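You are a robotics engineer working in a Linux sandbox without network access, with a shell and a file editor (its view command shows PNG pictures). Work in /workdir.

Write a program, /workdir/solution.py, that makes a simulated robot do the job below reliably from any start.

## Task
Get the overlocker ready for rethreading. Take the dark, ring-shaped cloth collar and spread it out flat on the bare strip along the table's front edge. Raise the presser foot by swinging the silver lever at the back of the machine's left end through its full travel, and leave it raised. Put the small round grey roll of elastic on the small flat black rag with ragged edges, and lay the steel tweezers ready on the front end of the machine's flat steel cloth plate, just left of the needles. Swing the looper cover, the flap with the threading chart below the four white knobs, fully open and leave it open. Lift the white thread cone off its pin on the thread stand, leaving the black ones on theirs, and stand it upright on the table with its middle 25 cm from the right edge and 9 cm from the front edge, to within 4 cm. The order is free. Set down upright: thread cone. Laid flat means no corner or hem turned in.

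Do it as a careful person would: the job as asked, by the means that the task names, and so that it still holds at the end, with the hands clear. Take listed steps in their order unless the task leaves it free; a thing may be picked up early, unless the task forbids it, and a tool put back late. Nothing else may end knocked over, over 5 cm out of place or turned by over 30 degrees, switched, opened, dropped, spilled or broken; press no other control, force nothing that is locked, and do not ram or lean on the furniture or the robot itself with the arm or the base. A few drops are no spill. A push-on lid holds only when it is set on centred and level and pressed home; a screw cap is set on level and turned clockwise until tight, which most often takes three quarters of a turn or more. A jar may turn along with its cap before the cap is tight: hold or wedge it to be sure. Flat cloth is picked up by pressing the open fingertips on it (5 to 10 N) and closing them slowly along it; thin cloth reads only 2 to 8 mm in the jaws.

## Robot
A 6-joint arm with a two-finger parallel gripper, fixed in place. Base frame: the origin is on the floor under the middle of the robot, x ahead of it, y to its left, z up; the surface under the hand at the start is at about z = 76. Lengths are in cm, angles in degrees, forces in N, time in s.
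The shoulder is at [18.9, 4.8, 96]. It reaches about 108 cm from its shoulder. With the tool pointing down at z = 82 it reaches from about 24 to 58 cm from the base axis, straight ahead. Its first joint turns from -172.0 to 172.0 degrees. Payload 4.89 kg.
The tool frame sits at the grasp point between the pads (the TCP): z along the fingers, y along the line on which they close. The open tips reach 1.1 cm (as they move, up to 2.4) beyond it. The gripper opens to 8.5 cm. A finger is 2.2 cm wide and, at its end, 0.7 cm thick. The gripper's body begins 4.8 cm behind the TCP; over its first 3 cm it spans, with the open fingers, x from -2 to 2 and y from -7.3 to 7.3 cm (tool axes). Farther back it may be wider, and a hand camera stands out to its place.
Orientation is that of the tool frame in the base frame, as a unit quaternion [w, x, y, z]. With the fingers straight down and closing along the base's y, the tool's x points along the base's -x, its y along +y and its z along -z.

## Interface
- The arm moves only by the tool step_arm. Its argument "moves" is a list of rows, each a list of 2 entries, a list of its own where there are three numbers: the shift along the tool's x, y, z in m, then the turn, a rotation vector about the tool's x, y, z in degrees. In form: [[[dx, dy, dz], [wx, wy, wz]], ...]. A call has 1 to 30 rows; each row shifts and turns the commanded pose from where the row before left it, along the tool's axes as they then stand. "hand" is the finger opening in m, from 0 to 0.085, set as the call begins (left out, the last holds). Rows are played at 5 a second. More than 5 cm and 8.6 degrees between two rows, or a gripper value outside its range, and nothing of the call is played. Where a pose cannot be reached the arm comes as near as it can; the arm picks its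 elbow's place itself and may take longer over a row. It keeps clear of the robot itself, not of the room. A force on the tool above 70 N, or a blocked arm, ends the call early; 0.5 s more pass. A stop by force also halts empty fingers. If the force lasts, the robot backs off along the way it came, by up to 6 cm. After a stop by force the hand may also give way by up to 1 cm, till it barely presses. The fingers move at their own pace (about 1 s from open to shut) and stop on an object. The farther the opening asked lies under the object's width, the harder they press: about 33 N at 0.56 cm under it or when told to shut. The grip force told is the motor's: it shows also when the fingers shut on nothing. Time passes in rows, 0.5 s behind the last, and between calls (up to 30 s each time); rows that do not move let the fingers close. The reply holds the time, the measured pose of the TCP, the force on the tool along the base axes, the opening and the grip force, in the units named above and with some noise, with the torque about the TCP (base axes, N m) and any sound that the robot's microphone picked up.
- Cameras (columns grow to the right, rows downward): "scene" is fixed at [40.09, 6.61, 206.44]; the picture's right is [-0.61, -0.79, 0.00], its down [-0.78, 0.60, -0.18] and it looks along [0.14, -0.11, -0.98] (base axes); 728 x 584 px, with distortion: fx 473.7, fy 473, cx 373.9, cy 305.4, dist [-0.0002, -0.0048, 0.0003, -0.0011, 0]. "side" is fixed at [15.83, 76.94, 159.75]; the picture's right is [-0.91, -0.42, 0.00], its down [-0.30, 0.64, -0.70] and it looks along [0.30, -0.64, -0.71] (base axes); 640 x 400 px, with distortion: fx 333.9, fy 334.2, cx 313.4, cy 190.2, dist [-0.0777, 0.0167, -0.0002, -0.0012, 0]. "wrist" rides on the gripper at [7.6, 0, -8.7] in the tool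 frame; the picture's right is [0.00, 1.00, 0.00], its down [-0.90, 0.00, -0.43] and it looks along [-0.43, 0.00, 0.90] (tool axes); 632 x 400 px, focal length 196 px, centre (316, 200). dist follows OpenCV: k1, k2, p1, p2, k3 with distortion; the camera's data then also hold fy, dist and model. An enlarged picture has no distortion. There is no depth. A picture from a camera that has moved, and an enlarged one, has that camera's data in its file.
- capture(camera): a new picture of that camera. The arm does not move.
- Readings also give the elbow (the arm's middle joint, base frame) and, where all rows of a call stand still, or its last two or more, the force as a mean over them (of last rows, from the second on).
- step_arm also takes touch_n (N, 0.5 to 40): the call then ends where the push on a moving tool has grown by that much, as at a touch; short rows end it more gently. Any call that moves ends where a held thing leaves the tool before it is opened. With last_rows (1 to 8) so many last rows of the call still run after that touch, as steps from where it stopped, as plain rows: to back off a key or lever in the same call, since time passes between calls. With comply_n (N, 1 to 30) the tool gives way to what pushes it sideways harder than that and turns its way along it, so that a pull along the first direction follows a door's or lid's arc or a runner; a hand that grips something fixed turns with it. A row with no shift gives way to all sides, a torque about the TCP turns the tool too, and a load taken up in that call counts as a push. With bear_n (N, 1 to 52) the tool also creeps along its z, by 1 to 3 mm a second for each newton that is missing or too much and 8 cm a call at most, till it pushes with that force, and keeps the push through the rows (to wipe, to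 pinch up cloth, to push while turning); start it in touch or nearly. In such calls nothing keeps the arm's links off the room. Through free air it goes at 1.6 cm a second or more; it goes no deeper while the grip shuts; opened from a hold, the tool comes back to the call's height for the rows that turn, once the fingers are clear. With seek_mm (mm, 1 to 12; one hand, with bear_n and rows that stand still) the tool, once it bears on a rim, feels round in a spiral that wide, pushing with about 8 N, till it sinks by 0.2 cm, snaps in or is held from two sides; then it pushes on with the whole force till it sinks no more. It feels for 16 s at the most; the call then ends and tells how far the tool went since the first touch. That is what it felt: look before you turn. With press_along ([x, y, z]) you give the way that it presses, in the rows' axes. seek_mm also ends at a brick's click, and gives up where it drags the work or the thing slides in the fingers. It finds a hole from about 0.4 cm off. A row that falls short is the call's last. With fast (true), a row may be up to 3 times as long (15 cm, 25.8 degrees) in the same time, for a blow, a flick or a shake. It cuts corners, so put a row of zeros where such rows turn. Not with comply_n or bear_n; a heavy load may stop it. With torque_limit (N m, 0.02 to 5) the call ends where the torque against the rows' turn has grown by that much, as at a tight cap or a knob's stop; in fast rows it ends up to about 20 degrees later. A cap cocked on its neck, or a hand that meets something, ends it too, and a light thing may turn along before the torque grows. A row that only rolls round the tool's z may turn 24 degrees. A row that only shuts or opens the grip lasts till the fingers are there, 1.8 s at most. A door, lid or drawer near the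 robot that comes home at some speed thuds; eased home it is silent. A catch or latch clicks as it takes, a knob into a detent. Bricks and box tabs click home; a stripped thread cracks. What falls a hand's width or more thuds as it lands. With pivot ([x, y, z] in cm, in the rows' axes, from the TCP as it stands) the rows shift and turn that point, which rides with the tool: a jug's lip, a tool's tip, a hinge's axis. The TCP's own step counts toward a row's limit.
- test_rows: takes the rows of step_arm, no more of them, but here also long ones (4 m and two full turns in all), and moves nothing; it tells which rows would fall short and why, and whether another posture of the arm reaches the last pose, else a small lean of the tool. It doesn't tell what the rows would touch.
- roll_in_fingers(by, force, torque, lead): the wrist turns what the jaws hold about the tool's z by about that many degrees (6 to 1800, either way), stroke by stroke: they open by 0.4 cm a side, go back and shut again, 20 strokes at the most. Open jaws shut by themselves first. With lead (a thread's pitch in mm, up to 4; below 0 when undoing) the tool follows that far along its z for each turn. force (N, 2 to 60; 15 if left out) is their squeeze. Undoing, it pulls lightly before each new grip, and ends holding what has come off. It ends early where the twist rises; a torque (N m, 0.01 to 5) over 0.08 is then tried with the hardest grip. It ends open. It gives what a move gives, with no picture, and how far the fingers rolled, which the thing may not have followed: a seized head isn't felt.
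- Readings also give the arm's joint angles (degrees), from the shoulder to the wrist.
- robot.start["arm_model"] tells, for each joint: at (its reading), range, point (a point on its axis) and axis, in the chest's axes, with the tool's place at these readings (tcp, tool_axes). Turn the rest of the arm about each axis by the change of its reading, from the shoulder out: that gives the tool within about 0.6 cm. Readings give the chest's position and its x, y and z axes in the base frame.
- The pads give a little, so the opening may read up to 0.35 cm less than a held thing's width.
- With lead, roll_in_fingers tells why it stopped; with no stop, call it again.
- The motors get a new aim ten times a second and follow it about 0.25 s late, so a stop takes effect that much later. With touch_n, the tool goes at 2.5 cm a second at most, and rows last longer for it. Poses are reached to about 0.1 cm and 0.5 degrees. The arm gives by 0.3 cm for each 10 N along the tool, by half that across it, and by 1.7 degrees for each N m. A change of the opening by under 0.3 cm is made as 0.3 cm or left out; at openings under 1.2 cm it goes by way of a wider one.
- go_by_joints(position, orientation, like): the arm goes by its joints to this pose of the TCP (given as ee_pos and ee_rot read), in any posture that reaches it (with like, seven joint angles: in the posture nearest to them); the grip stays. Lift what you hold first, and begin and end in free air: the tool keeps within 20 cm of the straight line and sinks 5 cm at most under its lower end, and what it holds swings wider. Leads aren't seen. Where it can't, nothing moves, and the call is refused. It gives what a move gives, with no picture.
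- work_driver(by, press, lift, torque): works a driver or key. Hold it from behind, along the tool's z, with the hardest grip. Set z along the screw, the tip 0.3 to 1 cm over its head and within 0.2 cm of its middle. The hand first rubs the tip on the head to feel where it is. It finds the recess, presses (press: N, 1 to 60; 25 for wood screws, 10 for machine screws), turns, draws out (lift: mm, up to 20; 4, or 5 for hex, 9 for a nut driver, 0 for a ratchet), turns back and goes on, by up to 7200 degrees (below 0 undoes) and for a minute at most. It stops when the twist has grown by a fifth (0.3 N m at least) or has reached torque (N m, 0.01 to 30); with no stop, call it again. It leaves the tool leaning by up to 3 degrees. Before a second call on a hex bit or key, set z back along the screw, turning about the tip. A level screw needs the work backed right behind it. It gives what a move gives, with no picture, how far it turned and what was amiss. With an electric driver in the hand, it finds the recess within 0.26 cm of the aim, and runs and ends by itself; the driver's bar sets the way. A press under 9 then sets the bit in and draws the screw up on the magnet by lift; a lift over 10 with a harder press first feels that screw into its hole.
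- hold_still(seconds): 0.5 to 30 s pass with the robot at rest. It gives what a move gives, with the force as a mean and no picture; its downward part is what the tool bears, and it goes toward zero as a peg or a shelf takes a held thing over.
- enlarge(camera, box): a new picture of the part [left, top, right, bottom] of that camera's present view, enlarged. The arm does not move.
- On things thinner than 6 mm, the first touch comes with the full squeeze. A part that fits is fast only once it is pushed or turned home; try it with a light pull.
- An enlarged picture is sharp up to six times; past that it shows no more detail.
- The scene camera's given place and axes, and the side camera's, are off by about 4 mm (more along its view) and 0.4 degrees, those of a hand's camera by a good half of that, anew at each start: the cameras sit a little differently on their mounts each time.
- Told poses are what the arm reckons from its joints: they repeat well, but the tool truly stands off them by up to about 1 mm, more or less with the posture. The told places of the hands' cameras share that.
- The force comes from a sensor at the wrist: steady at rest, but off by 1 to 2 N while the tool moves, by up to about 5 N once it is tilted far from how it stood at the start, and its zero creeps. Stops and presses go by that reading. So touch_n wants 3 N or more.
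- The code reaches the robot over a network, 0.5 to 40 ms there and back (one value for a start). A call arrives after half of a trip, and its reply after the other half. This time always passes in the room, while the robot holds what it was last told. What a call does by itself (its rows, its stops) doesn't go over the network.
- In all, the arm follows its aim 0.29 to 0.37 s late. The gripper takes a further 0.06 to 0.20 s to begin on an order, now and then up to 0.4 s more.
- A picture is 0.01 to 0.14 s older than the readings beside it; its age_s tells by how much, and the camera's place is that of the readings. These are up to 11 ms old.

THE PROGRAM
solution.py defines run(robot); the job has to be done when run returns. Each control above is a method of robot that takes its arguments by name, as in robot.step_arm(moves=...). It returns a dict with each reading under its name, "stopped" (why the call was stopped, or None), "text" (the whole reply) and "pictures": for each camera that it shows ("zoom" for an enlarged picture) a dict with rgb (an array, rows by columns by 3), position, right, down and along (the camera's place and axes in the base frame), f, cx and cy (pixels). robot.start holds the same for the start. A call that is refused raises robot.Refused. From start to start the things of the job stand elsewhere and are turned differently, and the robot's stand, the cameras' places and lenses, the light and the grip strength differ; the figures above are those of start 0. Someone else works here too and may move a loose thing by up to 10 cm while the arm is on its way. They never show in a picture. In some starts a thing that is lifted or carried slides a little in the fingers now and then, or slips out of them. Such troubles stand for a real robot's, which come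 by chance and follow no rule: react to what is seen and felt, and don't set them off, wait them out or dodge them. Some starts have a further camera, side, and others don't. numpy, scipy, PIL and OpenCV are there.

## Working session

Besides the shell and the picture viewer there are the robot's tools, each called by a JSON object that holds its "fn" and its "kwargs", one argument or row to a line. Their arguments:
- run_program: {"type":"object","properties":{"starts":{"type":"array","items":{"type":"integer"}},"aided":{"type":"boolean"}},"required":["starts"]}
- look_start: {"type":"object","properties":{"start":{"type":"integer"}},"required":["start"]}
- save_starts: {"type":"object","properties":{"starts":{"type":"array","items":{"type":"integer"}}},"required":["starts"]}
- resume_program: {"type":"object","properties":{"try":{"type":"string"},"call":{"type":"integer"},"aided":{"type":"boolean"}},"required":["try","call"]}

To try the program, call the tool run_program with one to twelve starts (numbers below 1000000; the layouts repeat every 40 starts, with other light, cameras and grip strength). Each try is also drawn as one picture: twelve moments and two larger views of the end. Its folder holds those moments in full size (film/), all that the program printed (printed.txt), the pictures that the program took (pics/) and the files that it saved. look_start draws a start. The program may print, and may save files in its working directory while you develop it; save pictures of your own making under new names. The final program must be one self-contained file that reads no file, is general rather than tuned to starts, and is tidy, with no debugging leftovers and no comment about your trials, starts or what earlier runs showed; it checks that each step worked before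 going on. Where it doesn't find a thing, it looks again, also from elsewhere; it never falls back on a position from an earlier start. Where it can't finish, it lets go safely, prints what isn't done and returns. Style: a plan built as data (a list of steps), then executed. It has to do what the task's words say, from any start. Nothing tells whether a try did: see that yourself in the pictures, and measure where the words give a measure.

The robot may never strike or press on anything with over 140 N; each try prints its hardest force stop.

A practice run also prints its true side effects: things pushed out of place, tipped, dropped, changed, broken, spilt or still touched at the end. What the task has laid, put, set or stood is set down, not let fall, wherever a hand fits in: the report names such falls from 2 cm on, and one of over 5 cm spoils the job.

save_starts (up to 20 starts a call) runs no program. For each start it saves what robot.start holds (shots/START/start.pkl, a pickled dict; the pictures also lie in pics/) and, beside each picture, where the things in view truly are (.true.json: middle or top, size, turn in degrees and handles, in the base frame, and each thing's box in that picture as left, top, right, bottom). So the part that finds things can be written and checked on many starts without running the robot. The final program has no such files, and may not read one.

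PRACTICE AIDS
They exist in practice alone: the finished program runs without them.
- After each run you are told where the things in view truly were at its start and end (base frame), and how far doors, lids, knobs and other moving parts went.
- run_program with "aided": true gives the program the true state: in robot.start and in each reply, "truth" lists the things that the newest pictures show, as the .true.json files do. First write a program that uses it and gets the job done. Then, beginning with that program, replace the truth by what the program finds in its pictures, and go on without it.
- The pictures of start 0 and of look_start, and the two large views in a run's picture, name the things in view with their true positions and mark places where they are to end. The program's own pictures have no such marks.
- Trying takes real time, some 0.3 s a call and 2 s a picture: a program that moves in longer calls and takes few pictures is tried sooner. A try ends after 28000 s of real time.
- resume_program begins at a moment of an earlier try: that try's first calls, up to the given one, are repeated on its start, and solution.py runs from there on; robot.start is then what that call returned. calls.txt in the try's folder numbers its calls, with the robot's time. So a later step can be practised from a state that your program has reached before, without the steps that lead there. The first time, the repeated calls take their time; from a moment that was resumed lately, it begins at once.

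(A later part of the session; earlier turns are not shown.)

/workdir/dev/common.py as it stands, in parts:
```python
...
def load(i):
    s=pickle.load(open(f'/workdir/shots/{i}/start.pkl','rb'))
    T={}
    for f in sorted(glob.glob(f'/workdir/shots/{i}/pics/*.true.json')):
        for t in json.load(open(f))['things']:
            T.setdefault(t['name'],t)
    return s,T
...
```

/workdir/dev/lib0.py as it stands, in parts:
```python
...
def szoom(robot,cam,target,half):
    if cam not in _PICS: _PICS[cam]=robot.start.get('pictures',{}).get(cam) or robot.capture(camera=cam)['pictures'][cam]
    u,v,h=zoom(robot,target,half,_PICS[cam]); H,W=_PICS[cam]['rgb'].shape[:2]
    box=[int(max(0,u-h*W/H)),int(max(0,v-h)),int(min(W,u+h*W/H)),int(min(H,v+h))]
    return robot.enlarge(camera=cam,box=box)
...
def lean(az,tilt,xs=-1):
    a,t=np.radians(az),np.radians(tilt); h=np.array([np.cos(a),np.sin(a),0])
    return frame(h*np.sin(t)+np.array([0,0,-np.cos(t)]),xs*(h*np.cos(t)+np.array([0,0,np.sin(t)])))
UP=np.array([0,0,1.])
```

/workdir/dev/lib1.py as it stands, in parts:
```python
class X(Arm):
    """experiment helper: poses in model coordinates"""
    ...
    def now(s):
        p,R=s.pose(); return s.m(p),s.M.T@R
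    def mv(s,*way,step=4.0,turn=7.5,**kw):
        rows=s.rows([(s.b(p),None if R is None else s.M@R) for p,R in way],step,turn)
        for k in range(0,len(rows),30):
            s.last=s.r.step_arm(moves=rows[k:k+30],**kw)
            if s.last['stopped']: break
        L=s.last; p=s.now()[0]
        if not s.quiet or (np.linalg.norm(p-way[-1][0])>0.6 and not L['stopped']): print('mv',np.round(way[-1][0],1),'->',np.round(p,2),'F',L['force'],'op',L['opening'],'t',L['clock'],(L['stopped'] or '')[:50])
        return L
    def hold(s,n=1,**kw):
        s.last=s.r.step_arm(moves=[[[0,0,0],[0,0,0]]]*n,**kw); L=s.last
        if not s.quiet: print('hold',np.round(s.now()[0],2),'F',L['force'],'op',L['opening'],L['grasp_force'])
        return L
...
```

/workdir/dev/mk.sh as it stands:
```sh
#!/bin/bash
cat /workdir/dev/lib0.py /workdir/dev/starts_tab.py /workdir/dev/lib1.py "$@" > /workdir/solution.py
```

```bash
cd /workdir; cat dev/common.py dev/kin.py; head -c 1500 dev/starts_tab.py
```

```text
import pickle, json, glob, os, numpy as np, cv2
def load(i):
    s=pickle.load(open(f'/workdir/shots/{i}/start.pkl','rb'))
    T={}
    for f in sorted(glob.glob(f'/workdir/shots/{i}/pics/*.true.json')):
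        for t in json.load(open(f))['things']:
            T.setdefault(t['name'],t)
    return s,T
def table_pose(T):
    """(yaw, t): base = Rz(yaw) @ model + t ; model = start-0 base coords"""
    t=T['sewing table front']; a=np.radians(t['yaw']+90)
    R=Rz(a); return a, np.array(t['top'])-R@np.array([35.5,-9,76.])
def Rz(a):
    c,s=np.cos(a),np.sin(a); return np.array([[c,-s,0],[s,c,0],[0,0,1.]])
def to_model(T,p):
    a,t=table_pose(T); return (np.asarray(p,float)-t)@Rz(a)
def cam(f):
    c=json.load(open(f[:-4]+'.json'))
    for k in ('position','right','down','along'): c[k]=np.array(c[k])
    c['rgb']=cv2.imread(f)[:,:,::-1].copy(); return c
def ray(c,u,v):
    x=(u-c['cx'])/c['f']; y=(v-c['cy'])/c.get('fy',c['f'])
    if 'dist' in c:
        x,y=cv2.undistortPoints(np.array([[[x,y]]],float),np.eye(3),np.array(c['dist'],float))[0,0]
    d=c['right']*x+c['down']*y+c['along']; return d/np.linalg.norm(d)
def proj(c,P):
    P=np.atleast_2d(np.asarray(P,float))-c['position']; z=P@c['along']; x=P@c['right']/z; y=P@c['down']/z
    if 'dist' in c:
        k1,k2,p1,p2,k3=c['dist']; r=x*x+y*y; g=1+k1*r+k2*r*r+k3*r**3
        x,y=x*g+2*p1*x*y+p2*(r+2*x*x), y*g+p1*(r+2*y*y)+2*p2*x*y
    return np.c_[c['cx']+c['f']*x,c['cy']+c.get('fy',c['f'])*y]
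def tri(rays):
    A=np.zeros((3,3));b=np.zeros(3)
    for o,d in rays:
        M=np.eye(3)-np.outer(d,d);A+=M;b+=M@o
    p=np.linalg.solve(A,b)
    return p,[round(float(np.linalg.norm(np.cross(p-o,d))),2) for o,d in rays]
def ortho(c,x0,x1,y0,y1,z,res,M=np.eye(3),t=np.zeros(3),grid=0):
    """top view, +x up, +y left"""
    xs=np.arange(x1,x0,-res); ys=np.arange(y1,y0,-res)
    X,Y=np.meshgrid(xs,ys,indexing='ij'); P=np.c_[X.ravel(),Y.ravel(),np.full(X.size,z)]@M.T+t
    uv=proj(c,P).reshape(*X.shape,2).astype(np.float32)
    im=cv2.remap(np.ascontiguousarray(c['rgb'][:,:,::-1]),uv[...,0],uv[...,1],cv2.INTER_LINEAR)
    if grid:
        for x in np.arange(np.ceil(x0/grid)*grid,x1,grid):
            r=int(round((x1-x)/res)); im[min(r,len(im)-1),::4]=(0,0,255); cv2.putText(im,'%g'%x,(0,r),0,0.4,(0,0,255))
        for y in np.arange(np.ceil(y0/grid)*grid,y1,grid):
            r=int(round((y1-y)/res)); im[::4,min(r,im.shape[1]-1)]=(0,0,255); cv2.putText(im,'%g'%y,(r,12),0,0.4,(0,0,255))
    return im
import numpy as np
from scipy.spatial.transform import Rotation as Rot
from common import *
from lib0 import frame, unit, DOWN
# UR5e in base frame; joints (j1,j2,j3,j4,j5,j6) degrees as in the readings (third entry dropped)
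def rot(a,t):
    a=np.asarray(a,float); K=np.array([[0,-a[2],a[1]],[a[2],0,-a[0]],[-a[1],a[0],0]]); return np.eye(3)+np.sin(t)*K+(1-np.cos(t))*K@K
LIM=np.array([[-170,170],[-95,112],[2,164],[-66,273],[-170,170],[-175,175]],float)
def fk(q):
    q=np.radians(q); o=np.array([6,0,96.]); f=np.array([np.cos(q[0]),np.sin(q[0]),0]); l=np.array([-f[1],f[0],0]); up=np.array([0,0,1.])
    d=lambda a: f*np.sin(a)+up*np.cos(a)
    sh=o+13.8*l; e0=sh+42.5*d(q[1]); e=e0-13.1*l; w1=e+39.2*d(q[1]+q[2]); w2=w1+12.7*l
    a=q[1]+q[2]-q[3]+np.pi/2; ax=d(a); wc=w2+10*ax
    z=l*np.cos(q[4])+d(a+np.pi/2)*np.sin(q[4])
    return dict(o=o,sh=sh,e0=e0,e=e,w1=w1,w2=w2,wc=wc,z=z,ax=ax,l=l,tcp=wc+24.2*z)
def ik(p,R,wrist=1):
    z=R[:,2]; wc=np.asarray(p,float)-24.2*z-[6,0,96]
    r=np.hypot(wc[0],wc[1])
    if r<13.5: return None
    q1=np.arctan2(wc[1],wc[0])-np.arcsin(13.4/r); f=np.array([np.cos(q1),np.sin(q1),0]); l=np.array([-f[1],f[0],0])
    q5=wrist*np.arccos(np.clip(z@l,-1,1)); ax=wrist*np.cross(z,l); 
    n=np.linalg.norm(ax)
    if n<1e-6: return None
    ax/=n
    w=wc-10*ax; u,v=w@f,w[2]; D=np.hypot(u,v)
    c=(D*D-42.5**2-39.2**2)/(2*42.5*39.2)
    if abs(c)>1: return None
    q3=np.arccos(c); q2=np.arctan2(u,v)-np.arctan2(39.2*np.sin(q3),42.5+39.2*c)
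    a=np.arctan2(ax@f,ax[2]); q4=q2+q3-a+np.pi/2
    q4=(np.degrees(q4)+76.5)%360-76.5
    x0=-ax; q6=np.arctan2(np.cross(x0,R[:,0])@z,x0@R[:,0])
    return np.array([np.degrees(q1),np.degrees(q2),np.degrees(q3),q4,np.degrees(q5),np.degrees(q6)])
def seg(a,b,r,n=None):
    n=n or int(np.linalg.norm(b-a)/2)+2
    return np.c_[np.linspace(a,b,n),np.full(n,r)]
def arm_spheres(q):
    k=fk(q); l=k['l']
    return dict(upper=seg(k['sh'],k['e0'],5.6),elbow=seg(k['e0']+2*l,k['e'],6.2),fore=seg(k['e'],k['w1'],4.4),
      w1=seg(k['w1']-2*l,k['w2'],4.6),w2=seg(k['w2']-2.5*k['ax'],k['wc'],4.6),w3=seg(k['wc']-2.5*k['z'],k['wc']+9*k['z'],4.6))
def hand_spheres(p,R,op=8.5):
    S=[]
    for z in (-13,-11): S.append([0,0,z,4.0])
    for y in (-2,0,2): S+= [[0,y,-8.5,3.0]]
    h=op/2
    for s in (-1,1):
        S+=[[0,s*(2.9+h*.55),-7,2.0],[0,s*(2.5+h*.65),-5,2.0],[0,s*(h+1.5),-3,1.5]]
    for y in (-3,0,3): S+=[[8.0,y,-10,1.9]]
    S+=[[5,0,-11.5,1.8]]
    S=np.array(S,float); S[:,:3]=S[:,:3]@R.T+p
    return S
BOX=dict(table=[22,120,-70,52,70,76],body=[68.7,82.5,-40,-14,76,99.3],head=[68.7,82.5,-14,-7.8,87.5,99.3],nub=[68,70,-9.5,-7.5,88,90.5],
  plate=[61.5,86,-14.5,0,76,82.5],knobs=[64,69,-31,-18.4,92.2,95.2],guide=[66,69,-34,-13,96.5,99],cover=[66.3,69,-30.6,-15.6,78,89.5],
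  orange=[89,106,-24,-3,76,85],wheel=[71,79,-43.5,-40,83,91],lampbase=[74,80,-38,-30,99,101.5],lever=[82,84,-9,-1.8,94.3,95.7],foot=[65,80,-12.8,-10.5,82,84.5])
CAP=dict(lamp=([68.2,-15,108.6],[62.8,-10.5,108.6],2.4),neck=([69.2,-16,108.5],[75,-24,107],0.8),neck2=([75,-24,107],[77,-31,101],0.8),screw=([75.8,-11,99],[75.8,-11,102],0.8),
  rod=([72,-48.4,115],[84,-43.8,115],0.5),block=([84.6,-41.5,116],[84.6,-41.5,117],2),rod2=([85,-40,115],[91,-27,115],0.5),
  cone=([78.2,-57.4,94],[78.2,-57.4,103],2.3),pin=([78.2,-57.4,94],[78.2,-57.4,106.8],0.3),
  cone2=([93,-56,94],[93,-56,104],2.3),pole=([98,-48,76],[98,-48,140],1.2))
CYL=dict(dish=(78.2,-57.4,6.3,90.5,92.3),dish2=(93,-56,6.3,90.5,92.3))
def clear(S,skip=()):
    P,r=S[:,:3],S[:,3]; best=(99,None)
    for n,b in BOX.items():
        if n in skip: continue
        d=np.linalg.norm(np.maximum(0,np.maximum(np.array(b[0::2])-P,P-np.array(b[1::2]))),axis=1)-r; best=min(best,(d.min(),n))
    for n,(a,b,rr) in CAP.items():
        if n in skip: continue
        a=np.array(a,float);b=np.array(b,float); t=np.clip((P-a)@(b-a)/((b-a)@(b-a)),0,1)
        d=np.linalg.norm(P-a-t[:,None]*(b-a),axis=1)-r-rr; best=min(best,(d.min(),n))
    for n,(x,y,rr,z0,z1) in CYL.items():
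        if n in skip: continue
        d=np.hypot(np.maximum(0,np.hypot(P[:,0]-x,P[:,1]-y)-rr),np.maximum(0,np.maximum(z0-P[:,2],P[:,2]-z1)))-r; best=min(best,(d.min(),n))
    return best
LAY=sorted(set((round(float(table_pose(load(i)[1])[0]),4),*np.round(table_pose(load(i)[1])[1][:2],1).tolist()) for i in range(40)))
def check(lay,p,R,op=8.5,skip=(),wrist=1):
    a,tx,ty=lay; M=Rz(a); t=np.array([tx,ty,0]); q=ik(M@np.asarray(p,float)+t,M@R,wrist)
    if q is None: return None,(-99,'reach'),None
    lim=np.min(np.minimum(q-LIM[:,0],LIM[:,1]-q))
    best=(99,'')
    for n,S in arm_spheres(q).items():
        S=S.copy(); S[:,:3]=(S[:,:3]-t)@M; d,o=clear(S,[s for s in skip if s!='table']); best=min(best,(round(float(d),1),n+'-'+o))
    d,o=clear(hand_spheres(np.asarray(p,float),R,op),skip)
    return q,best,(round(float(d),1),o)
def report(p,R,op=8.5,skip=(),verbose=False):
    out=[check(l,p,R,op,skip) for l in LAY]
    if verbose:
        for l,o in zip(LAY,out): print('   ',l,None if o[0] is None else np.round(o[0]),o[1])
    ok=[o for o in out if o[0] is not None]
    if not ok: return 'unreachable'
    Q=np.array([o[0] for o in ok])
    return 'miss %d arm %s hand %s j3 %.0f..%.0f j4 %.0f..%.0f j5 %.0f..%.0f j6 %.0f..%.0f'%(len(out)-len(ok),min(o[1] for o in ok),ok[0][2],Q[:,2].min(),Q[:,2].max(),Q[:,3].min(),Q[:,3].max(),Q[:,4].min(),Q[:,4].max(),Q[:,5].min(),Q[:,5].max())
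def lean(az,tilt,xs=-1):
    """fingers point toward azimuth az, tilted from vertical; closing axis level; xs=-1: camera under/behind, +1: above/ahead"""
    a,t=np.radians(az),np.radians(tilt); h=np.array([np.cos(a),np.sin(a),0]); 
    return frame(h*np.sin(t)+np.array([0,0,-np.cos(t)]),xs*(h*np.cos(t)+np.array([0,0,np.sin(t)])))
if __name__=='__main__':
    print(ik([31.81,-30.96,117.28],DOWN)); print(ik([50,-24,92],frame([1,0,-1],[-1,0,0])), '[-63.5, 4.8, 0.0, 143.2, 172.0, 50.9, -55.0]')
    print(fk(ik([50,-24,92],frame([1,0,-1],[-1,0,0])))['tcp']); print(LAY)
    print('collar')
    for az,t in [(0,0),(-45,15),(-45,25),(-45,35),(0,20),(0,30),(-90,20),(-90,30),(-20,25)]:
        print(az,t,report([66.5,-4,84.5],lean(az,t),3,('plate',)),'|',report([66.5,-4,94],lean(az,t),0,('plate',))[:40])
    print('tweezers')
    for az,t in [(0,0),(-45,25),(0,20),(0,30),(0,40),(-90,20),(-90,30),(-20,25)]:
        print(az,t,report([65,-6,85],lean(az,t),3,('plate',)),'|',report([65,-6,90],lean(az,t),0,('plate',))[:40])
    print('lever')
    for az,t in [(0,0),(-45,15),(-45,25),(-45,35),(0,20),(0,30),(-90,20),(-90,30),(-20,25)]:
        print(az,t,report([83,-3,99],lean(az,t),0,('lever',)),'|',report([83,-4,93],lean(az,t),0,('lever',))[:70])
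    print('cover')
    for az,t in [(0,30),(0,45),(0,60),(0,75),(0,90)]:
      for xs in (-1,1):
        print(az,t,xs,report([64,-27,90],lean(az,t,xs),0,('cover',)),'|',report([55,-27,82],lean(az,t,xs),0,('cover',))[:70])
    print('cone')
    for az,t in [(0,0),(-30,30),(-30,45),(-30,60),(-30,75),(-30,90),(-45,60),(-45,75),(-45,90),(0,60),(0,90)]:
        print(az,t,report([78.2,-57.4,101],lean(az,t),6,('cone','pin')),'|',report([78.2,-57.4,117],lean(az,t),5,('cone','pin'))[:70],'|',report([31,-45,85],lean(az,t),5)[:100])
STARTS={0: ([31.81, -30.96, 117.28], [0.0, 0.0, 0.0]), 1: ([35.2, -43.6, 118.97], [0.0, 0.0, 0.0]), 2: ([57.81, 12.8, 114.9], [0.0, 0.0, 20.0]), 3: ([50.34, -24.7, 117.07], [0.7854, 7.03, -7.04]), 4: ([43.11, 19.86, 123.71], [0.7854, -14.17, 14.16]), 5: ([39.38, 26.45, 122.37], [0.0, 0.0, 20.0]), 6: ([38.42, -35.14, 118.24], [0.0, 5.0, -5.0]), 7: ([45.37, -20.65, 123.01], [0.0, 5.0, 15.0]), 8: ([41.16, 18.66, 120.47], [0.0, 0.0, 10.0]), 9: ([46.26, -31.6, 117.51], [0.0, 0.0, -10.0]), 10: ([44.41, 16.62, 122.38], [0.0, 0.0, 10.0]), 11: ([43.97, 34.76, 117.11], [0.0, 0.0, 20.0]), 12: ([49.59, 21.0, 117.51], [0.0, 0.0, 30.0]), 13: ([26.97, -34.85, 121.17], [0.0, 0.0, 10.0]), 14: ([49.3, -26.65, 122.34], [0.0, 0.0, -10.0]), 15: ([53.2, -17.76, 120.9], [0.0, 0.0, 20.0]), 16: ([42.49, 21.1, 124.43], [0.0, 0.0, 10.0]), 17: ([54.82, -11.78, 121.52], [0.0, 0.0, -10.0]), 18: ([45.88, 12.0, 122.87], [0.0, 0.0, 10.0]), 19: ([55.33, -18.07, 116.0], [0.0, 0.0, -10.0]), 20: ([43.69, 18.47, 114.84], [0.0, 0.0, 30.0]), 21: ([36.25, 30.62, 121.41], [0.0, 0.0, 20.0]), 22: ([45.18, -14.56, 124.8], [0.0, 0.0, 20.0]), 23: ([54.7, 12.05, 118.51], [0.0, 0.0, 10.0]), 24: ([60.11, -12.02, 115.79], [0.0, 0.0, 20.0]), 25: ([45.96, 11.7, 122.84], [0.0, 0.0, 10.0]), 26: ([33.34, -33.17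, 117.01], [0.0, 0.0, 10.0]), 27: ([38.99, -32.04, 118.82], [0.0, 0.0, 10.0]), 28: ([57.19, 13.18, 119.49], [0.0, 0.0, 10.0]), 29: ([50.53, 16.52, 119.74], [0.0, 0.0, 10.0]), 30: ([52.99, -18.43, 120.79], [0.0, 0.0, 20.0]), 
```

```bash
cd /workdir; cat dev/e8.py; cat runs/011_start0/printed.txt; ls runs/011_start0 runs/011_start0/pics runs/011_start0/film; cat runs/011_start0/calls.txt | head -80
```

```text
def run(robot):
    A=X(robot)
    A.mv(([45,-24,105],DOWN))
    R=lean(0,58)
    def cov(a,u,n):
        a=np.radians(a); return np.array([66.4+n*np.cos(a)-u*np.sin(a),-26.8,77.7+u*np.cos(a)+n*np.sin(a)])
    tab=lambda a,n: cov(a,11.45,n)+1.1*R[:,0]-2.3*R[:,2]
    A.mv((tab(0,-5),R),hand=0.05)
    A.mv((tab(0,-1.2),R),step=2);A.mv((tab(0,1),R),step=0.3,touch_n=4); n=(A.now()[0]-tab(0,0))[0]-0.2; print('n',n)
    A.mv((tab(0,n),R)); A.hold(4,hand=0.02)
    A.mv(*[(tab(a,n-0.5*a/40),R) for a in range(3,34,3)],step=0.5); A.hold(2); A.wrist([60,-27,86],6,'',('looper cover',))
    A.hold(3,hand=0.05); A.mv((A.now()[0]+[-3,0,4],R),step=2)
    R=lean(0,40); rim=lambda a,deep: cov(a,11.7,2.4)-1.1*R[:,0]+(deep-2.4)*R[:,2]
    A.mv((rim(27,-2),R),hand=0.0); A.mv((rim(27,1.3),R),step=0.5,touch_n=5); A.side([62,-24,84],12,'',('looper cover',))
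    for a in (40,50,60,70,76,80,84,88):
        L=A.mv((rim(a,1.3),R),step=0.5,touch_n=12); A.hold(2)
        if L['stopped']: break
    A.side([62,-24,84],12,'',('looper cover',))
    A.mv((A.now()[0]+[0.5,0,1.5],R),(A.now()[0]+[-4,0,9],R),step=1.5); A.wrist([60,-24,80],10,'',('looper cover',))
    c=np.array([78.2,-57.4,100]); R=lean(-25,68); z=R[:,2]
    A.mv(([48,-40,102],lean(-10,50)),(c-z*9,R),hand=0.08); A.wrist(c,11,'',('part-used thread cone',))
    A.mv((c-z*0.5,R),step=1,touch_n=5); A.hold(6,hand=0.03); A.hold(3); A.side(c,14,'',('part-used thread cone',)); 
    p=A.now()[0]
    for dz in (2,8,16.5): A.mv((p+dz*UP,R),step=1.5); A.hold(2)
    A.side(c+UP*10,16,'',('part-used thread cone',)); A.wrist(A.now()[0],11,'',())
    A.mv((p+[-14,0,16.5],R),step=2); A.hold(2); A.side(A.now()[0],20,'',('part-used thread cone','cone thread'))
    R2=lean(-80,68); g=np.array([31,-45,84])-R2[:,2]*0.5
    A.mv(([50,-55,98],lean(-45,68)),(g+4*UP,R2),step=2.5); A.hold(2); A.side(g,14,'',('part-used thread cone','cone thread'),cam='scene')
    A.mv((g-1*UP,R2),step=0.4,touch_n=3); A.hold(4,hand=0.075); A.mv((g-R2[:,2]*7,R2),step=1.5); A.wrist(g,11,'',('part-used thread cone','cone thread'))
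mv [ 45 -24 105] -> [ 45.02 -23.95 104.96] F [0.2, -0.1, -0.3] op 8.52 t 1.7 
mv [ 58.9 -26.8  89.4] -> [ 58.86 -26.86  89.54] F [-1.9, -1.4, -1.8] op 5.04 t 4.0 
mv [ 62.7 -26.8  89.4] -> [ 62.75 -26.79  89.45] F [-2.2, -0.6, -1.5] op 5.04 t 5.0 
mv [ 64.9 -26.8  89.4] -> [ 63.86 -26.9   89.42] F [-3.4, -0.3, -1.5] op 5.04 t 6.8 stopped in row 7: the force on the tool changed by
n -0.2065781881836955
mv [ 63.7 -26.8  89.4] -> [ 63.64 -26.68  89.42] F [-2.3, -1.3, -1.4] op 5.04 t 7.7 
hold [ 63.61 -26.74  89.41] F [-2.8, -3.8, 0.4] op 3.48 32.3
mv [ 57.1 -26.8  87.3] -> [ 57.4  -26.75  87.12] F [3.2, -1.1, -1.9] op 3.48 t 14.8 
hold [ 57.35 -26.75  87.1 ] F [1.9, -1.0, -2.4] op 3.48 32.7
    looper cover [ 62.8 -23.4  83.5] {'now': 34.7}
hold [ 57.19 -26.76  87.27] F [-2.4, -0.5, -1.4] op 4.96 0.0
mv [ 54.2 -26.8  91.3] -> [ 54.11 -26.69  91.26] F [-1.6, -0.9, -1.8] op 4.96 t 19.4 
mv [ 61.2 -26.8  93.3] -> [ 61.35 -26.8   93.25] F [-1.7, -0.7, -1.1] op 0.0 t 20.6 
mv [ 63.4 -26.8  90.8] -> [ 63.32 -26.77  90.76] F [-1.7, -0.4, -0.5] op 0.0 t 22.7 
    looper cover [ 62.8 -23.4  83.4] {'now': 34.7}
mv [ 60.9 -26.8  89.8] -> [ 60.84 -26.88  89.83] F [-1.3, -1.0, -1.0] op 0.0 t 24.6 
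hold [ 60.86 -26.87  89.85] F [-1.1, -1.4, -0.9] op 0.0 26.8
mv [ 59.1 -26.8  88.6] -> [ 59.11 -26.82  88.58] F [-1.2, -1.2, -0.8] op 0.0 t 27.3 
hold [ 59.11 -26.81  88.58] F [-1.4, -1.3, -0.7] op 0.0 26.8
mv [ 57.6 -26.8  87.2] -> [ 57.58 -26.78  87.1 ] F [-1.7, -0.9, -1.0] op 0.0 t 30.0 
hold [ 57.59 -26.78  87.12] F [-1.8, -0.9, -1.0] op 0.0 26.6
mv [ 56.4 -26.8  85.5] -> [ 56.32 -26.79  85.55] F [-1.7, -1.1, -1.2] op 0.0 t 32.8 
hold [ 56.33 -26.8   85.55] F [-1.5, -1.1, -1.2] op 0.0 26.6
mv [ 55.8 -26.8  84.4] -> [ 55.73 -26.83  84.38] F [-1.9, -1.4, -0.7] op 0.0 t 35.1 
hold [ 55.73 -26.81  84.36] F [-2.2, -1.8, -0.7] op 0.0 26.8
mv [ 55.4 -26.8  83.6] -> [ 55.58 -26.81  83.87] F [1.8, -2.2, 4.5] op 0.0 t 37.2 
hold [ 55.58 -26.81  83.87] F [1.9, -2.2, 4.1] op 0.0 23.2
mv [ 55.2 -26.8  82.9] -> [ 55.58 -26.82  83.86] F [-0.8, -1.5, 0.4] op 0.0 t 39.4 stopped in row 3: the force on the tool changed by
hold [ 55.59 -26.82  83.87] F [-1.7, -1.2, -1.0] op 0.0 27.0
    looper cover [ 59.8 -23.4  79.2] {'now': 80.0}
mv [ 51.6 -26.8  92.9] -> [ 51.61 -26.81  92.9 ] F [-2.8, -1.0, -1.6] op 0.0 t 42.8 
    looper cover [ 59.8 -23.4  79.2] {'now': 80.0}
mv [ 70.6 -53.9 103.4] -> [ 70.53 -53.82 103.33] F [-3.9, 0.4, -1.9] op 8.0 t 45.9 
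    part-used thread cone [ 78.2 -57.4  98.4] {'yaw': -30.0, 'tilt': 0}
mv [ 77.8 -57.2 100.2] -> [ 77.84 -57.29 100.25] F [-3.6, 0.4, -2.1] op 8.0 t 50.0 
hold [ 77.83 -57.28 100.26] F [-3.4, 0.7, -1.6] op 3.96 26.9
hold [ 77.83 -57.28 100.26] F [-3.6, 0.9, -1.7] op 3.96 26.7
    part-used thread cone [ 78.2 -57.5  98.4] {'yaw': -30.0, 'tilt': 0}
    part-used thread cone [ 92.2 -58.4  98.4] {'yaw': -50.0, 'tilt': 0}
mv [ 77.8 -57.3 102.3] -> [ 77.86 -57.3  102.23] F [-3.4, 0.5, -2.8] op 3.96 t 55.0 
hold [ 77.86 -57.29 102.21] F [-3.5, 0.5, -3.0] op 3.96 26.8
mv [ 77.8 -57.3 108.3] -> [ 77.86 -57.28 108.27] F [-3.5, 0.6, -2.9] op 3.92 t 58.4 
hold [ 77.86 -57.27 108.27] F [-3.8, 0.5, -2.8] op 3.92 31.9
mv [ 77.8 -57.3 116.8] -> [ 77.83 -57.22 116.81] F [-3.6, 0.6, -2.7] op 3.92 t 61.3 
hold [ 77.84 -57.22 116.8 ] F [-3.4, 0.4, -3.0] op 3.92 32.4
    part-used thread cone [ 78.1 -57.4 115. ] {'yaw': -34.0, 'tilt': 0}
    part-used thread cone [ 92.2 -58.4  98.4] {'yaw': -50.0, 'tilt': 0}
mv [ 63.8 -57.3 116.8] -> [ 64.99 -57.34 116.09] F [32.0, 1.9, -16.2] op 3.92 t 64.7 
hold [ 64.99 -57.33 116.1 ] F [32.2, 1.6, -16.0] op 3.92 31.7
    part-used thread cone [ 65.2 -57.6 114.3] {'yaw': -39.0, 'tilt': 5}
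    cone thread [ 65.9 -50.  117.8] {}
    cone thread [ 85.7 -51.1 108.9] {}
mv [ 30.9 -44.5  88.2] -> [ 29.2  -46.84  88.65] F [-2.1, 2.2, -2.3] op 3.68 t 70.4 
hold [ 29.22 -46.85  88.64] F [-1.9, 2.3, -2.4] op 3.68 31.5
    part-used thread cone [ 29.2 -46.9  86.7] {'yaw': -101.0, 'tilt': 32}
mv [ 30.9 -44.5  83.2] -> [ 29.8  -45.98  86.54] F [-3.0, 1.9, -1.9] op 3.68 t 73.6 
hold [ 29.8  -45.98  86.54] F [-2.8, 2.1, -1.2] op 7.48 0.1
mv [ 29.8 -38.2  86.8] -> [ 29.84 -45.89  86.53] F [-3.0, 2.4, -0.9] op 7.48 t 76.5 
    part-used thread cone [ 31.8 -51.2  77.9] {'yaw': -168.0, 'tilt': 92}
runs/011_start0:
calls.txt
film
film.png
pics
printed.txt
solution.py

runs/011_start0/film:
00_0s.png
01_5s.png
02_15s.png
03_26s.png
04_31s.png
05_36s.png
06_43s.png
07_50s.png
08_55s.png
09_70s.png
10_76s.png
11_77s.png

runs/011_start0/pics:
000_scene.json
000_scene.png
000_side.json
000_side.png
000_wrist.json
000_wrist.png
011_zoom.json
011_zoom.png
017_zoom.json
017_zoom.png
035_zoom.json
035_zoom.png
038_zoom.json
038_zoom.png
040_zoom.json
040_zoom.png
045_zoom.json
045_zoom.png
054_zoom.json
054_zoom.png
055_zoom.json
055_zoom.png
058_zoom.json
058_zoom.png
062_zoom.json
062_zoom.png
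067_zoom.json
067_zoom.png
1 1.7 s step_arm
2 4.0 s step_arm
3 5.0 s step_arm
4 6.8 s step_arm
5 7.7 s step_arm
6 9.8 s step_arm
7 14.8 s step_arm
8 15.9 s step_arm
9 15.9 s enlarge
10 17.6 s step_arm
11 19.4 s step_arm
12 20.6 s step_arm
13 22.7 s step_arm
14 22.7 s enlarge
15 24.6 s step_arm
16 25.6 s step_arm
17 27.3 s step_arm
18 28.4 s step_arm
19 30.0 s step_arm
20 31.1 s step_arm
21 32.8 s step_arm
22 33.8 s step_arm
23 35.1 s step_arm
24 36.1 s step_arm
25 37.2 s step_arm
26 38.3 s step_arm
27 39.4 s step_arm
28 40.5 s step_arm
29 40.5 s enlarge
30 42.8 s step_arm
31 42.8 s enlarge
32 45.9 s step_arm
33 45.9 s enlarge
34 50.0 s step_arm
35 52.6 s step_arm
36 53.9 s step_arm
37 53.9 s enlarge
38 55.0 s step_arm
39 56.1 s step_arm
40 58.4 s step_arm
41 59.4 s step_arm
42 61.3 s step_arm
43 62.4 s step_arm
44 62.4 s enlarge
45 62.4 s enlarge
46 64.7 s step_arm
47 65.8 s step_arm
48 65.8 s enlarge
49 70.4 s step_arm
50 71.5 s step_arm
51 71.5 s enlarge
52 73.6 s step_arm
53 75.7 s step_arm
54 76.5 s step_arm
55 76.6 s enlarge
```

View /workdir/start0/pics/000_side.png

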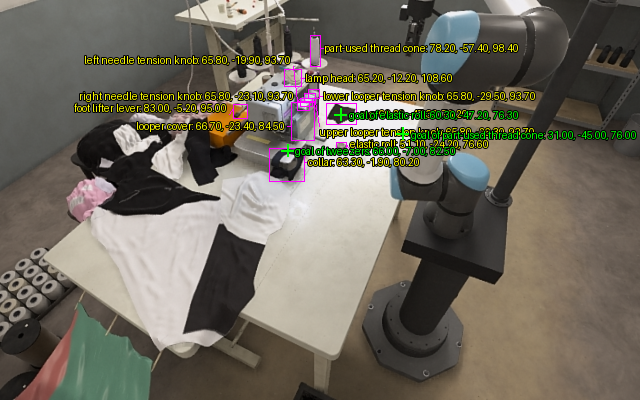

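View /workdir/start0/pics/000_scene.png

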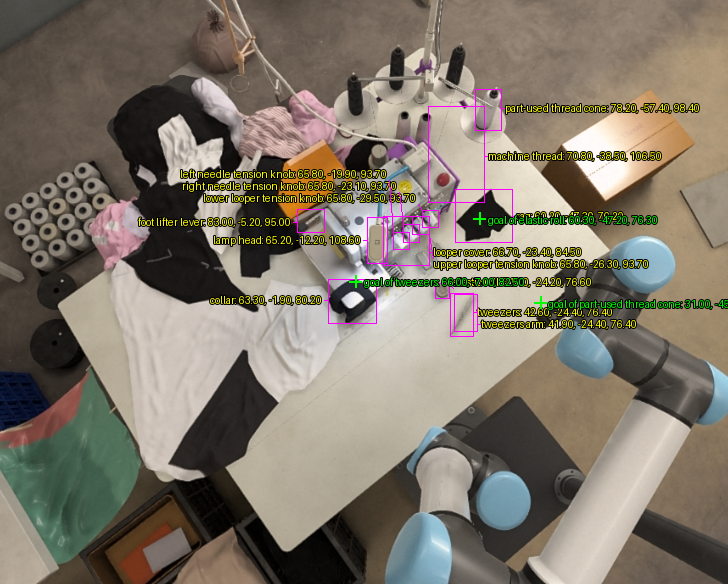

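```bash
cd /workdir; cat dev/mont.py; python3 dev/mont.py dev/m.png 2 480 runs/011_start0/pics/{040,045,054,058}_zoom.png; python3 - <<'E'
import json,glob
for f in sorted(glob.glob('/workdir/shots/0/pics/*.true.json')):
    for t in json.load(open(f))['things']:
        if 'thread' in t['name']: print(f[-20:],t)
E
```

```text
import sys, cv2, numpy as np
# mont.py out cols scale [r]file...
out=sys.argv[1]; cols=int(sys.argv[2]); H=int(sys.argv[3])
ims=[]
for f in sys.argv[4:]:
    rot=f.startswith('r:'); f=f[2:] if rot else f
    im=cv2.imread(f)
    if rot: im=im[::-1,::-1].copy()
    s=H/im.shape[0]; im=cv2.resize(im,None,fx=s,fy=s,interpolation=cv2.INTER_CUBIC if s>1 else cv2.INTER_AREA)
    cv2.putText(im,f.split('/')[-1][:-4],(4,14),0,0.45,(0,255,255),1)
    ims.append(im)
W=max(i.shape[1] for i in ims); H=max(i.shape[0] for i in ims)
ims=[cv2.copyMakeBorder(i,0,H-i.shape[0],0,W-i.shape[1],0) for i in ims]
while len(ims)%cols: ims.append(np.zeros_like(ims[0]))
cv2.imwrite(out,np.vstack([np.hstack(ims[k:k+cols]) for k in range(0,len(ims),cols)]))
/000_scene.true.json {'name': 'part-used thread cone', 'centre': [78.2, -57.4, 98.4], 'size': [4.6, 4.6, 12.8], 'yaw': -30.0, 'tilt': 0, 'foot_top_z': [92.0, 104.8], 'box': [475, 89, 501, 130]}
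/000_scene.true.json {'name': 'machine thread', 'centre': [70.8, -38.5, 106.5], 'corners': [[73.7, -47.6, 114.5], [67.8, -29.3, 98.7], [67.8, -29.3, 98.7], [73.7, -47.6, 114.5]], 'top_z': 114.5, 'box': [428, 106, 484, 202]}
s/000_side.true.json {'name': 'part-used thread cone', 'centre': [78.2, -57.4, 98.4], 'size': [4.6, 4.6, 12.8], 'yaw': -30.0, 'tilt': 0, 'foot_top_z': [92.0, 104.8], 'box': [310, 35, 320, 66]}
s/000_side.true.json {'name': 'machine thread', 'centre': [70.8, -38.5, 106.5], 'corners': [[73.7, -47.6, 114.5], [67.8, -29.3, 98.7], [67.8, -29.3, 98.7], [73.7, -47.6, 114.5]], 'top_z': 114.5}
/000_wrist.true.json {'name': 'part-used thread cone', 'centre': [78.2, -57.4, 98.4], 'size': [4.6, 4.6, 12.8], 'yaw': -30.0, 'tilt': 0, 'foot_top_z': [92.0, 104.8], 'box': [217, 319, 228, 335]}
/000_wrist.true.json {'name': 'machine thread', 'centre': [70.8, -38.5, 106.5], 'corners': [[73.7, -47.6, 114.5], [67.8, -29.3, 98.7], [67.8, -29.3, 98.7], [73.7, -47.6, 114.5]], 'top_z': 114.5}
```

View /workdir/dev/m.png

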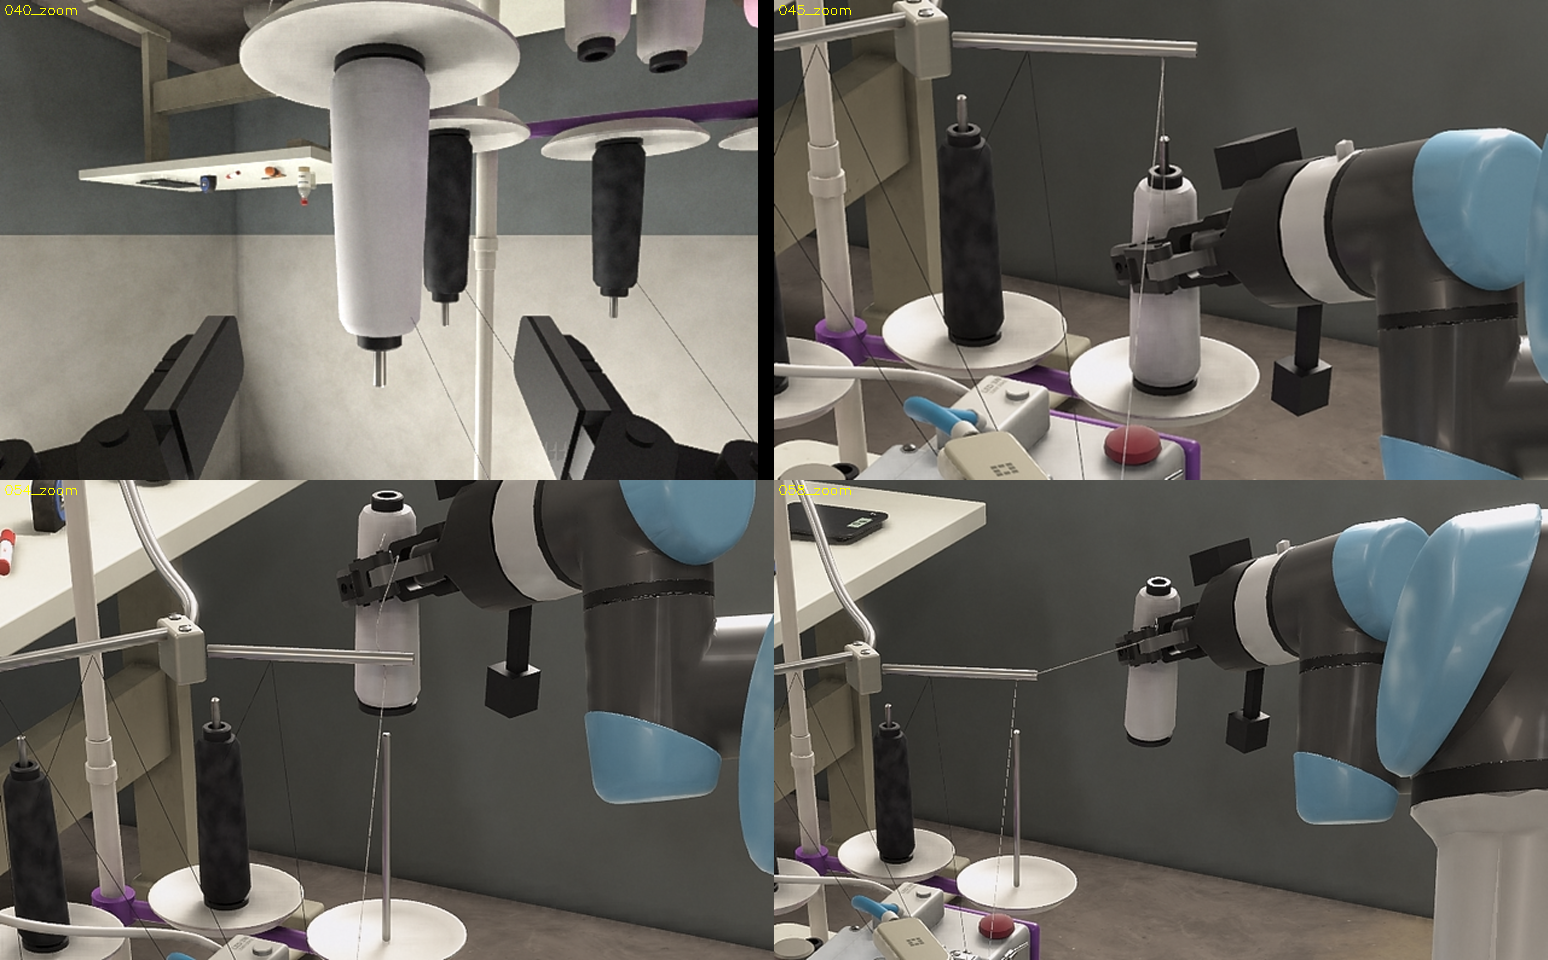

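```bash
cd /workdir; cat > dev/e9.py <<'E'
def thr(A,r,tag):
    for t in r['truth']:
        if 'thread' in t['name'] and abs(t['centre'][0]-70)<12: print('   ',tag,{k:v for k,v in t.items() if k not in('box','size')})
def run(robot):
    A=X(robot,0); R=lean(-25,68); p=A.now()[0]; print(p)
    thr(A,szoom(robot,'side',p+UP*8,14),'grip')
    for dz in (6,11,16.5):
        A.mv((p+dz*UP,R),step=1.5); L=A.hold(2); print(L['moment']); thr(A,szoom(robot,'side',p+UP*(dz-2),14),dz)
    for dx in (3,6,9,11,13):
        A.mv((p+[-dx,0,16.5],R),step=1); L=A.hold(2); print(L['moment'],L['text'][-200:]); thr(A,szoom(robot,'side',p+[-dx/2,0,14],14),dx)
E
dev/mk.sh dev/e9.py
```

```text
(no output)
```

{"fn": "resume_program", "kwargs": {
  "try": "011_start0",
  "call": 36,
  "aided": true
}}

```text
start 0: the program ran to its end; ended at 74 s after 26 calls; force stops 0; side effects: cone is still touched; thread is still touched; picture: runs/012_start0/film.png
truly, at the start (base frame, cm): collar middle [63.3, -1.9, 80.2], its own corners [[61.8, 0.7, 76.1], [60.1, -6.4, 77.1], [66.8, -6.6, 82.6], [68.8, 2.4, 76.3]], 67% lying open; sewing table front top [35.5, -9.0, 76.0], turned -90.0 degrees; foot lifter lever middle [83.0, -5.2, 95.0], turned to -0.0 degrees (shut 0.0, open 40.0); elastic roll middle [51.1, -24.2, 76.6], turned 83.0 degrees; rag middle [60.2, -47.3, 76.2], its own corners [[58.2, -38.6, 76.1], [55.3, -53.9, 76.2], [65.9, -54.8, 76.1], [64.4, -40.1, 76.1]], 100% lying open; tweezers middle [42.6, -24.4, 76.4], turned -69.0 degrees; cloth plate top [66.0, -7.0, 82.5], turned -90.0 degrees; looper cover middle [66.7, -23.4, 84.5], turned to -0.0 degrees (shut 0.0, open 80.0); part-used thread cone middle [78.2, -57.4, 98.4], turned -30.0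 degrees; lamp head middle [65.2, -12.2, 108.6], turned to 0.0 degrees (shut -50.0, open 50.0); machine thread middle [70.8, -38.5, 106.5]; lower looper tension knob middle [65.8, -29.5, 93.7], turned to 0.0 degrees (shut -120.0, open 120.0); upper looper tension knob middle [65.8, -26.3, 93.7], turned to 0.0 degrees (shut -120.0, open 120.0); right needle tension knob middle [65.8, -23.1, 93.7], turned to 0.0 degrees (shut -120.0, open 120.0); tweezers arm middle [41.9, -24.4, 76.4], turned to -0.0 degrees (shut 0.0, open 4.0); left needle tension knob middle [65.8, -19.9, 93.7], turned to 0.0 degrees (shut -120.0, open 120.0)
truly, at the end (base frame, cm): collar middle [63.3, -1.9, 80.2], its own corners [[61.8, 0.7, 76.1], [60.1, -6.4, 77.1], [66.8, -6.6, 82.6], [68.8, 2.4, 76.3]], 67% lying open; sewing table front top [35.5, -9.0, 76.0], turned -90.0 degrees; foot lifter lever middle [83.0, -5.2, 95.0], turned to -0.0 degrees (shut 0.0, open 40.0); elastic roll middle [51.1, -24.2, 76.6], turned 83.0 degrees; rag middle [60.2, -47.3, 76.2], its own corners [[58.2, -38.6, 76.1], [55.3, -53.9, 76.2], [65.9, -54.8, 76.1], [64.4, -40.1, 76.1]], 100% lying open; tweezers middle [42.6, -24.4, 76.4], turned -69.0 degrees; cloth plate top [66.0, -7.0, 82.5], turned -90.0 degrees; looper cover middle [59.8, -23.4, 79.2], turned to 80.0 degrees (shut 0.0, open 80.0); part-used thread cone middle [65.7, -57.6, 114.8], turned -35.0 degrees; cone thread middle [65.0, -50.4, 118.0]; machine thread middle [70.8, -38.5, 106.5]; cone thread middle [85.7, -51.1, 108.9]; machine thread middle [74.2, -35.7, 106.5]; needle magnet middle [70.4, -36.5, 98.8], turned -70.0 degrees; lamp button middle [76.7, -35.3, 100.9], slid to -0.0 (shut 0.0, open 0.2); machine thread middle [78.0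, -29.7, 107.5]
truly, parts that move: foot lifter lever turns from 0 (shut) to 40 (open) degrees: -0 at the start, -0 to -0 on the way, -0 at the end; looper cover turns from 0 (shut) to 80 (open) degrees: -0 at the start, -0 to 80 on the way, 80 at the end; lamp head turns from -50 (shut) to 50 (open) degrees: 0 at the start, 0 to 0 on the way, 0 at the end; lower looper tension knob turns from -120 (shut) to 120 (open) degrees: 0 at the start, 0 to 0 on the way, 0 at the end; upper looper tension knob turns from -120 (shut) to 120 (open) degrees: 0 at the start, 0 to 0 on the way, 0 at the end; right needle tension knob turns from -120 (shut) to 120 (open) degrees: 0 at the start, 0 to 0 on the way, 0 at the end; tweezers arm turns from 0 (shut) to 4 (open) degrees: -0 at the start, -0 to -0 on the way, -0 at the end; left needle tension knob turns from -120 (shut) to 120 (open) degrees: 0 at the start, 0 to 0 on the way, 0 at the end
 -26.1, 98.7], [80.5, -45.2, 114.6]], 'top_z': 114.6}
mv [ 66.8 -57.3 116.7] -> [ 67.1  -57.39 116.79] F [31.6, 4.7, -14.5] op 3.92 t 71.0 
hold [ 67.1  -57.4  116.83] F [31.5, 5.0, -14.5] op 3.92 31.1
[-1.17, -0.32, -2.84] 14.9]
elbow: [16.51, -18.1, 133.01]
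joints allow a turn about the tool's z of: [190.0, -150.0]
chest position: [0.14, 0.0, 96.02]
chest axes: [[1.0, 0.0, -0.0015], [0.0, 1.0, 0.0], [0.0015, 0.0, 1.0]]
    11 {'name': 'part-used thread cone', 'centre': [67.5, -57.6, 115.0], 'yaw': -35.0, 'tilt': 14, 'foot_top_z': [108.2, 121.7]}
    11 {'name': 'cone thread', 'centre': [66.3, -50.4, 118.2], 'corners': [[73.7, -47.8, 114.6], [73.7, -47.8, 114.6], [62.3, -49.9, 120.2], [65.9, -55.0, 119.2]], 'top_z': 120.6}
    11 {'name': 'machine thread', 'centre': [70.8, -38.5, 106.5], 'corners': [[73.7, -47.6, 114.5], [67.8, -29.3, 98.7], [67.8, -29.3, 98.7], [73.7, -47.6, 114.5]], 'top_z': 114.5}
    11 {'name': 'machine thread', 'centre': [74.2, -35.7, 106.5], 'corners': [[80.5, -45.2, 114.6], [67.8, -26.1, 98.7], [67.8, -26.1, 98.7], [80.5, -45.2, 114.6]], 'top_z': 114.6}
    11 {'name': 'machine thread', 'centre': [78.0, -29.7, 107.5], 'corners': [[88.0, -36.4, 116.5], [67.8, -22.9, 98.7], [67.8, -22.9, 98.7], [88.0, -36.4, 116.5]], 'top_z': 116.5}
mv [ 64.8 -57.3 116.7] -> [ 65.34 -57.33 116.67] F [42.7, 6.0, -15.3] op 3.92 t 73.4 
hold [ 65.33 -57.33 116.67] F [42.6, 5.9, -15.6] op 3.92 31.1
[-1.26, -0.21, -3.74] 15.4]
elbow: [15.6, -17.5, 133.48]
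joints allow a turn about the tool's z of: [190.0, -150.0]
chest position: [0.18, -0.01, 96.0]
chest axes: [[1.0, 0.0, -0.0019], [0.0, 1.0, 0.0], [0.0019, 0.0, 1.0]]
    13 {'name': 'part-used thread cone', 'centre': [65.7, -57.6, 114.8], 'yaw': -35.0, 'tilt': 14, 'foot_top_z': [108.1, 121.6]}
    13 {'name': 'cone thread', 'centre': [65.0, -50.4, 118.0], 'corners': [[73.7, -47.8, 114.6], [73.7, -47.8, 114.6], [60.5, -49.8, 120.1], [64.1, -55.0, 119.0]], 'top_z': 120.4}
    13 {'name': 'machine thread', 'centre': [70.8, -38.5, 106.5], 'corners': [[73.7, -47.6, 114.5], [67.8, -29.3, 98.7], [67.8, -29.3, 98.7], [73.7, -47.6, 114.5]], 'top_z': 114.5}
    13 {'name': 'machine thread', 'centre': [74.2, -35.7, 106.5], 'corners': [[80.5, -45.2, 114.6], [67.8, -26.1, 98.7], [67.8, -26.1, 98.7], [80.5, -45.2, 114.6]], 'top_z': 114.6}
    13 {'name': 'machine thread', 'centre': [78.0, -29.7, 107.5], 'corners': [[88.0, -36.4, 116.5], [67.8, -22.9, 98.7], [67.8, -22.9, 98.7], [88.0, -36.4, 116.5]], 'top_z': 116.5}
```

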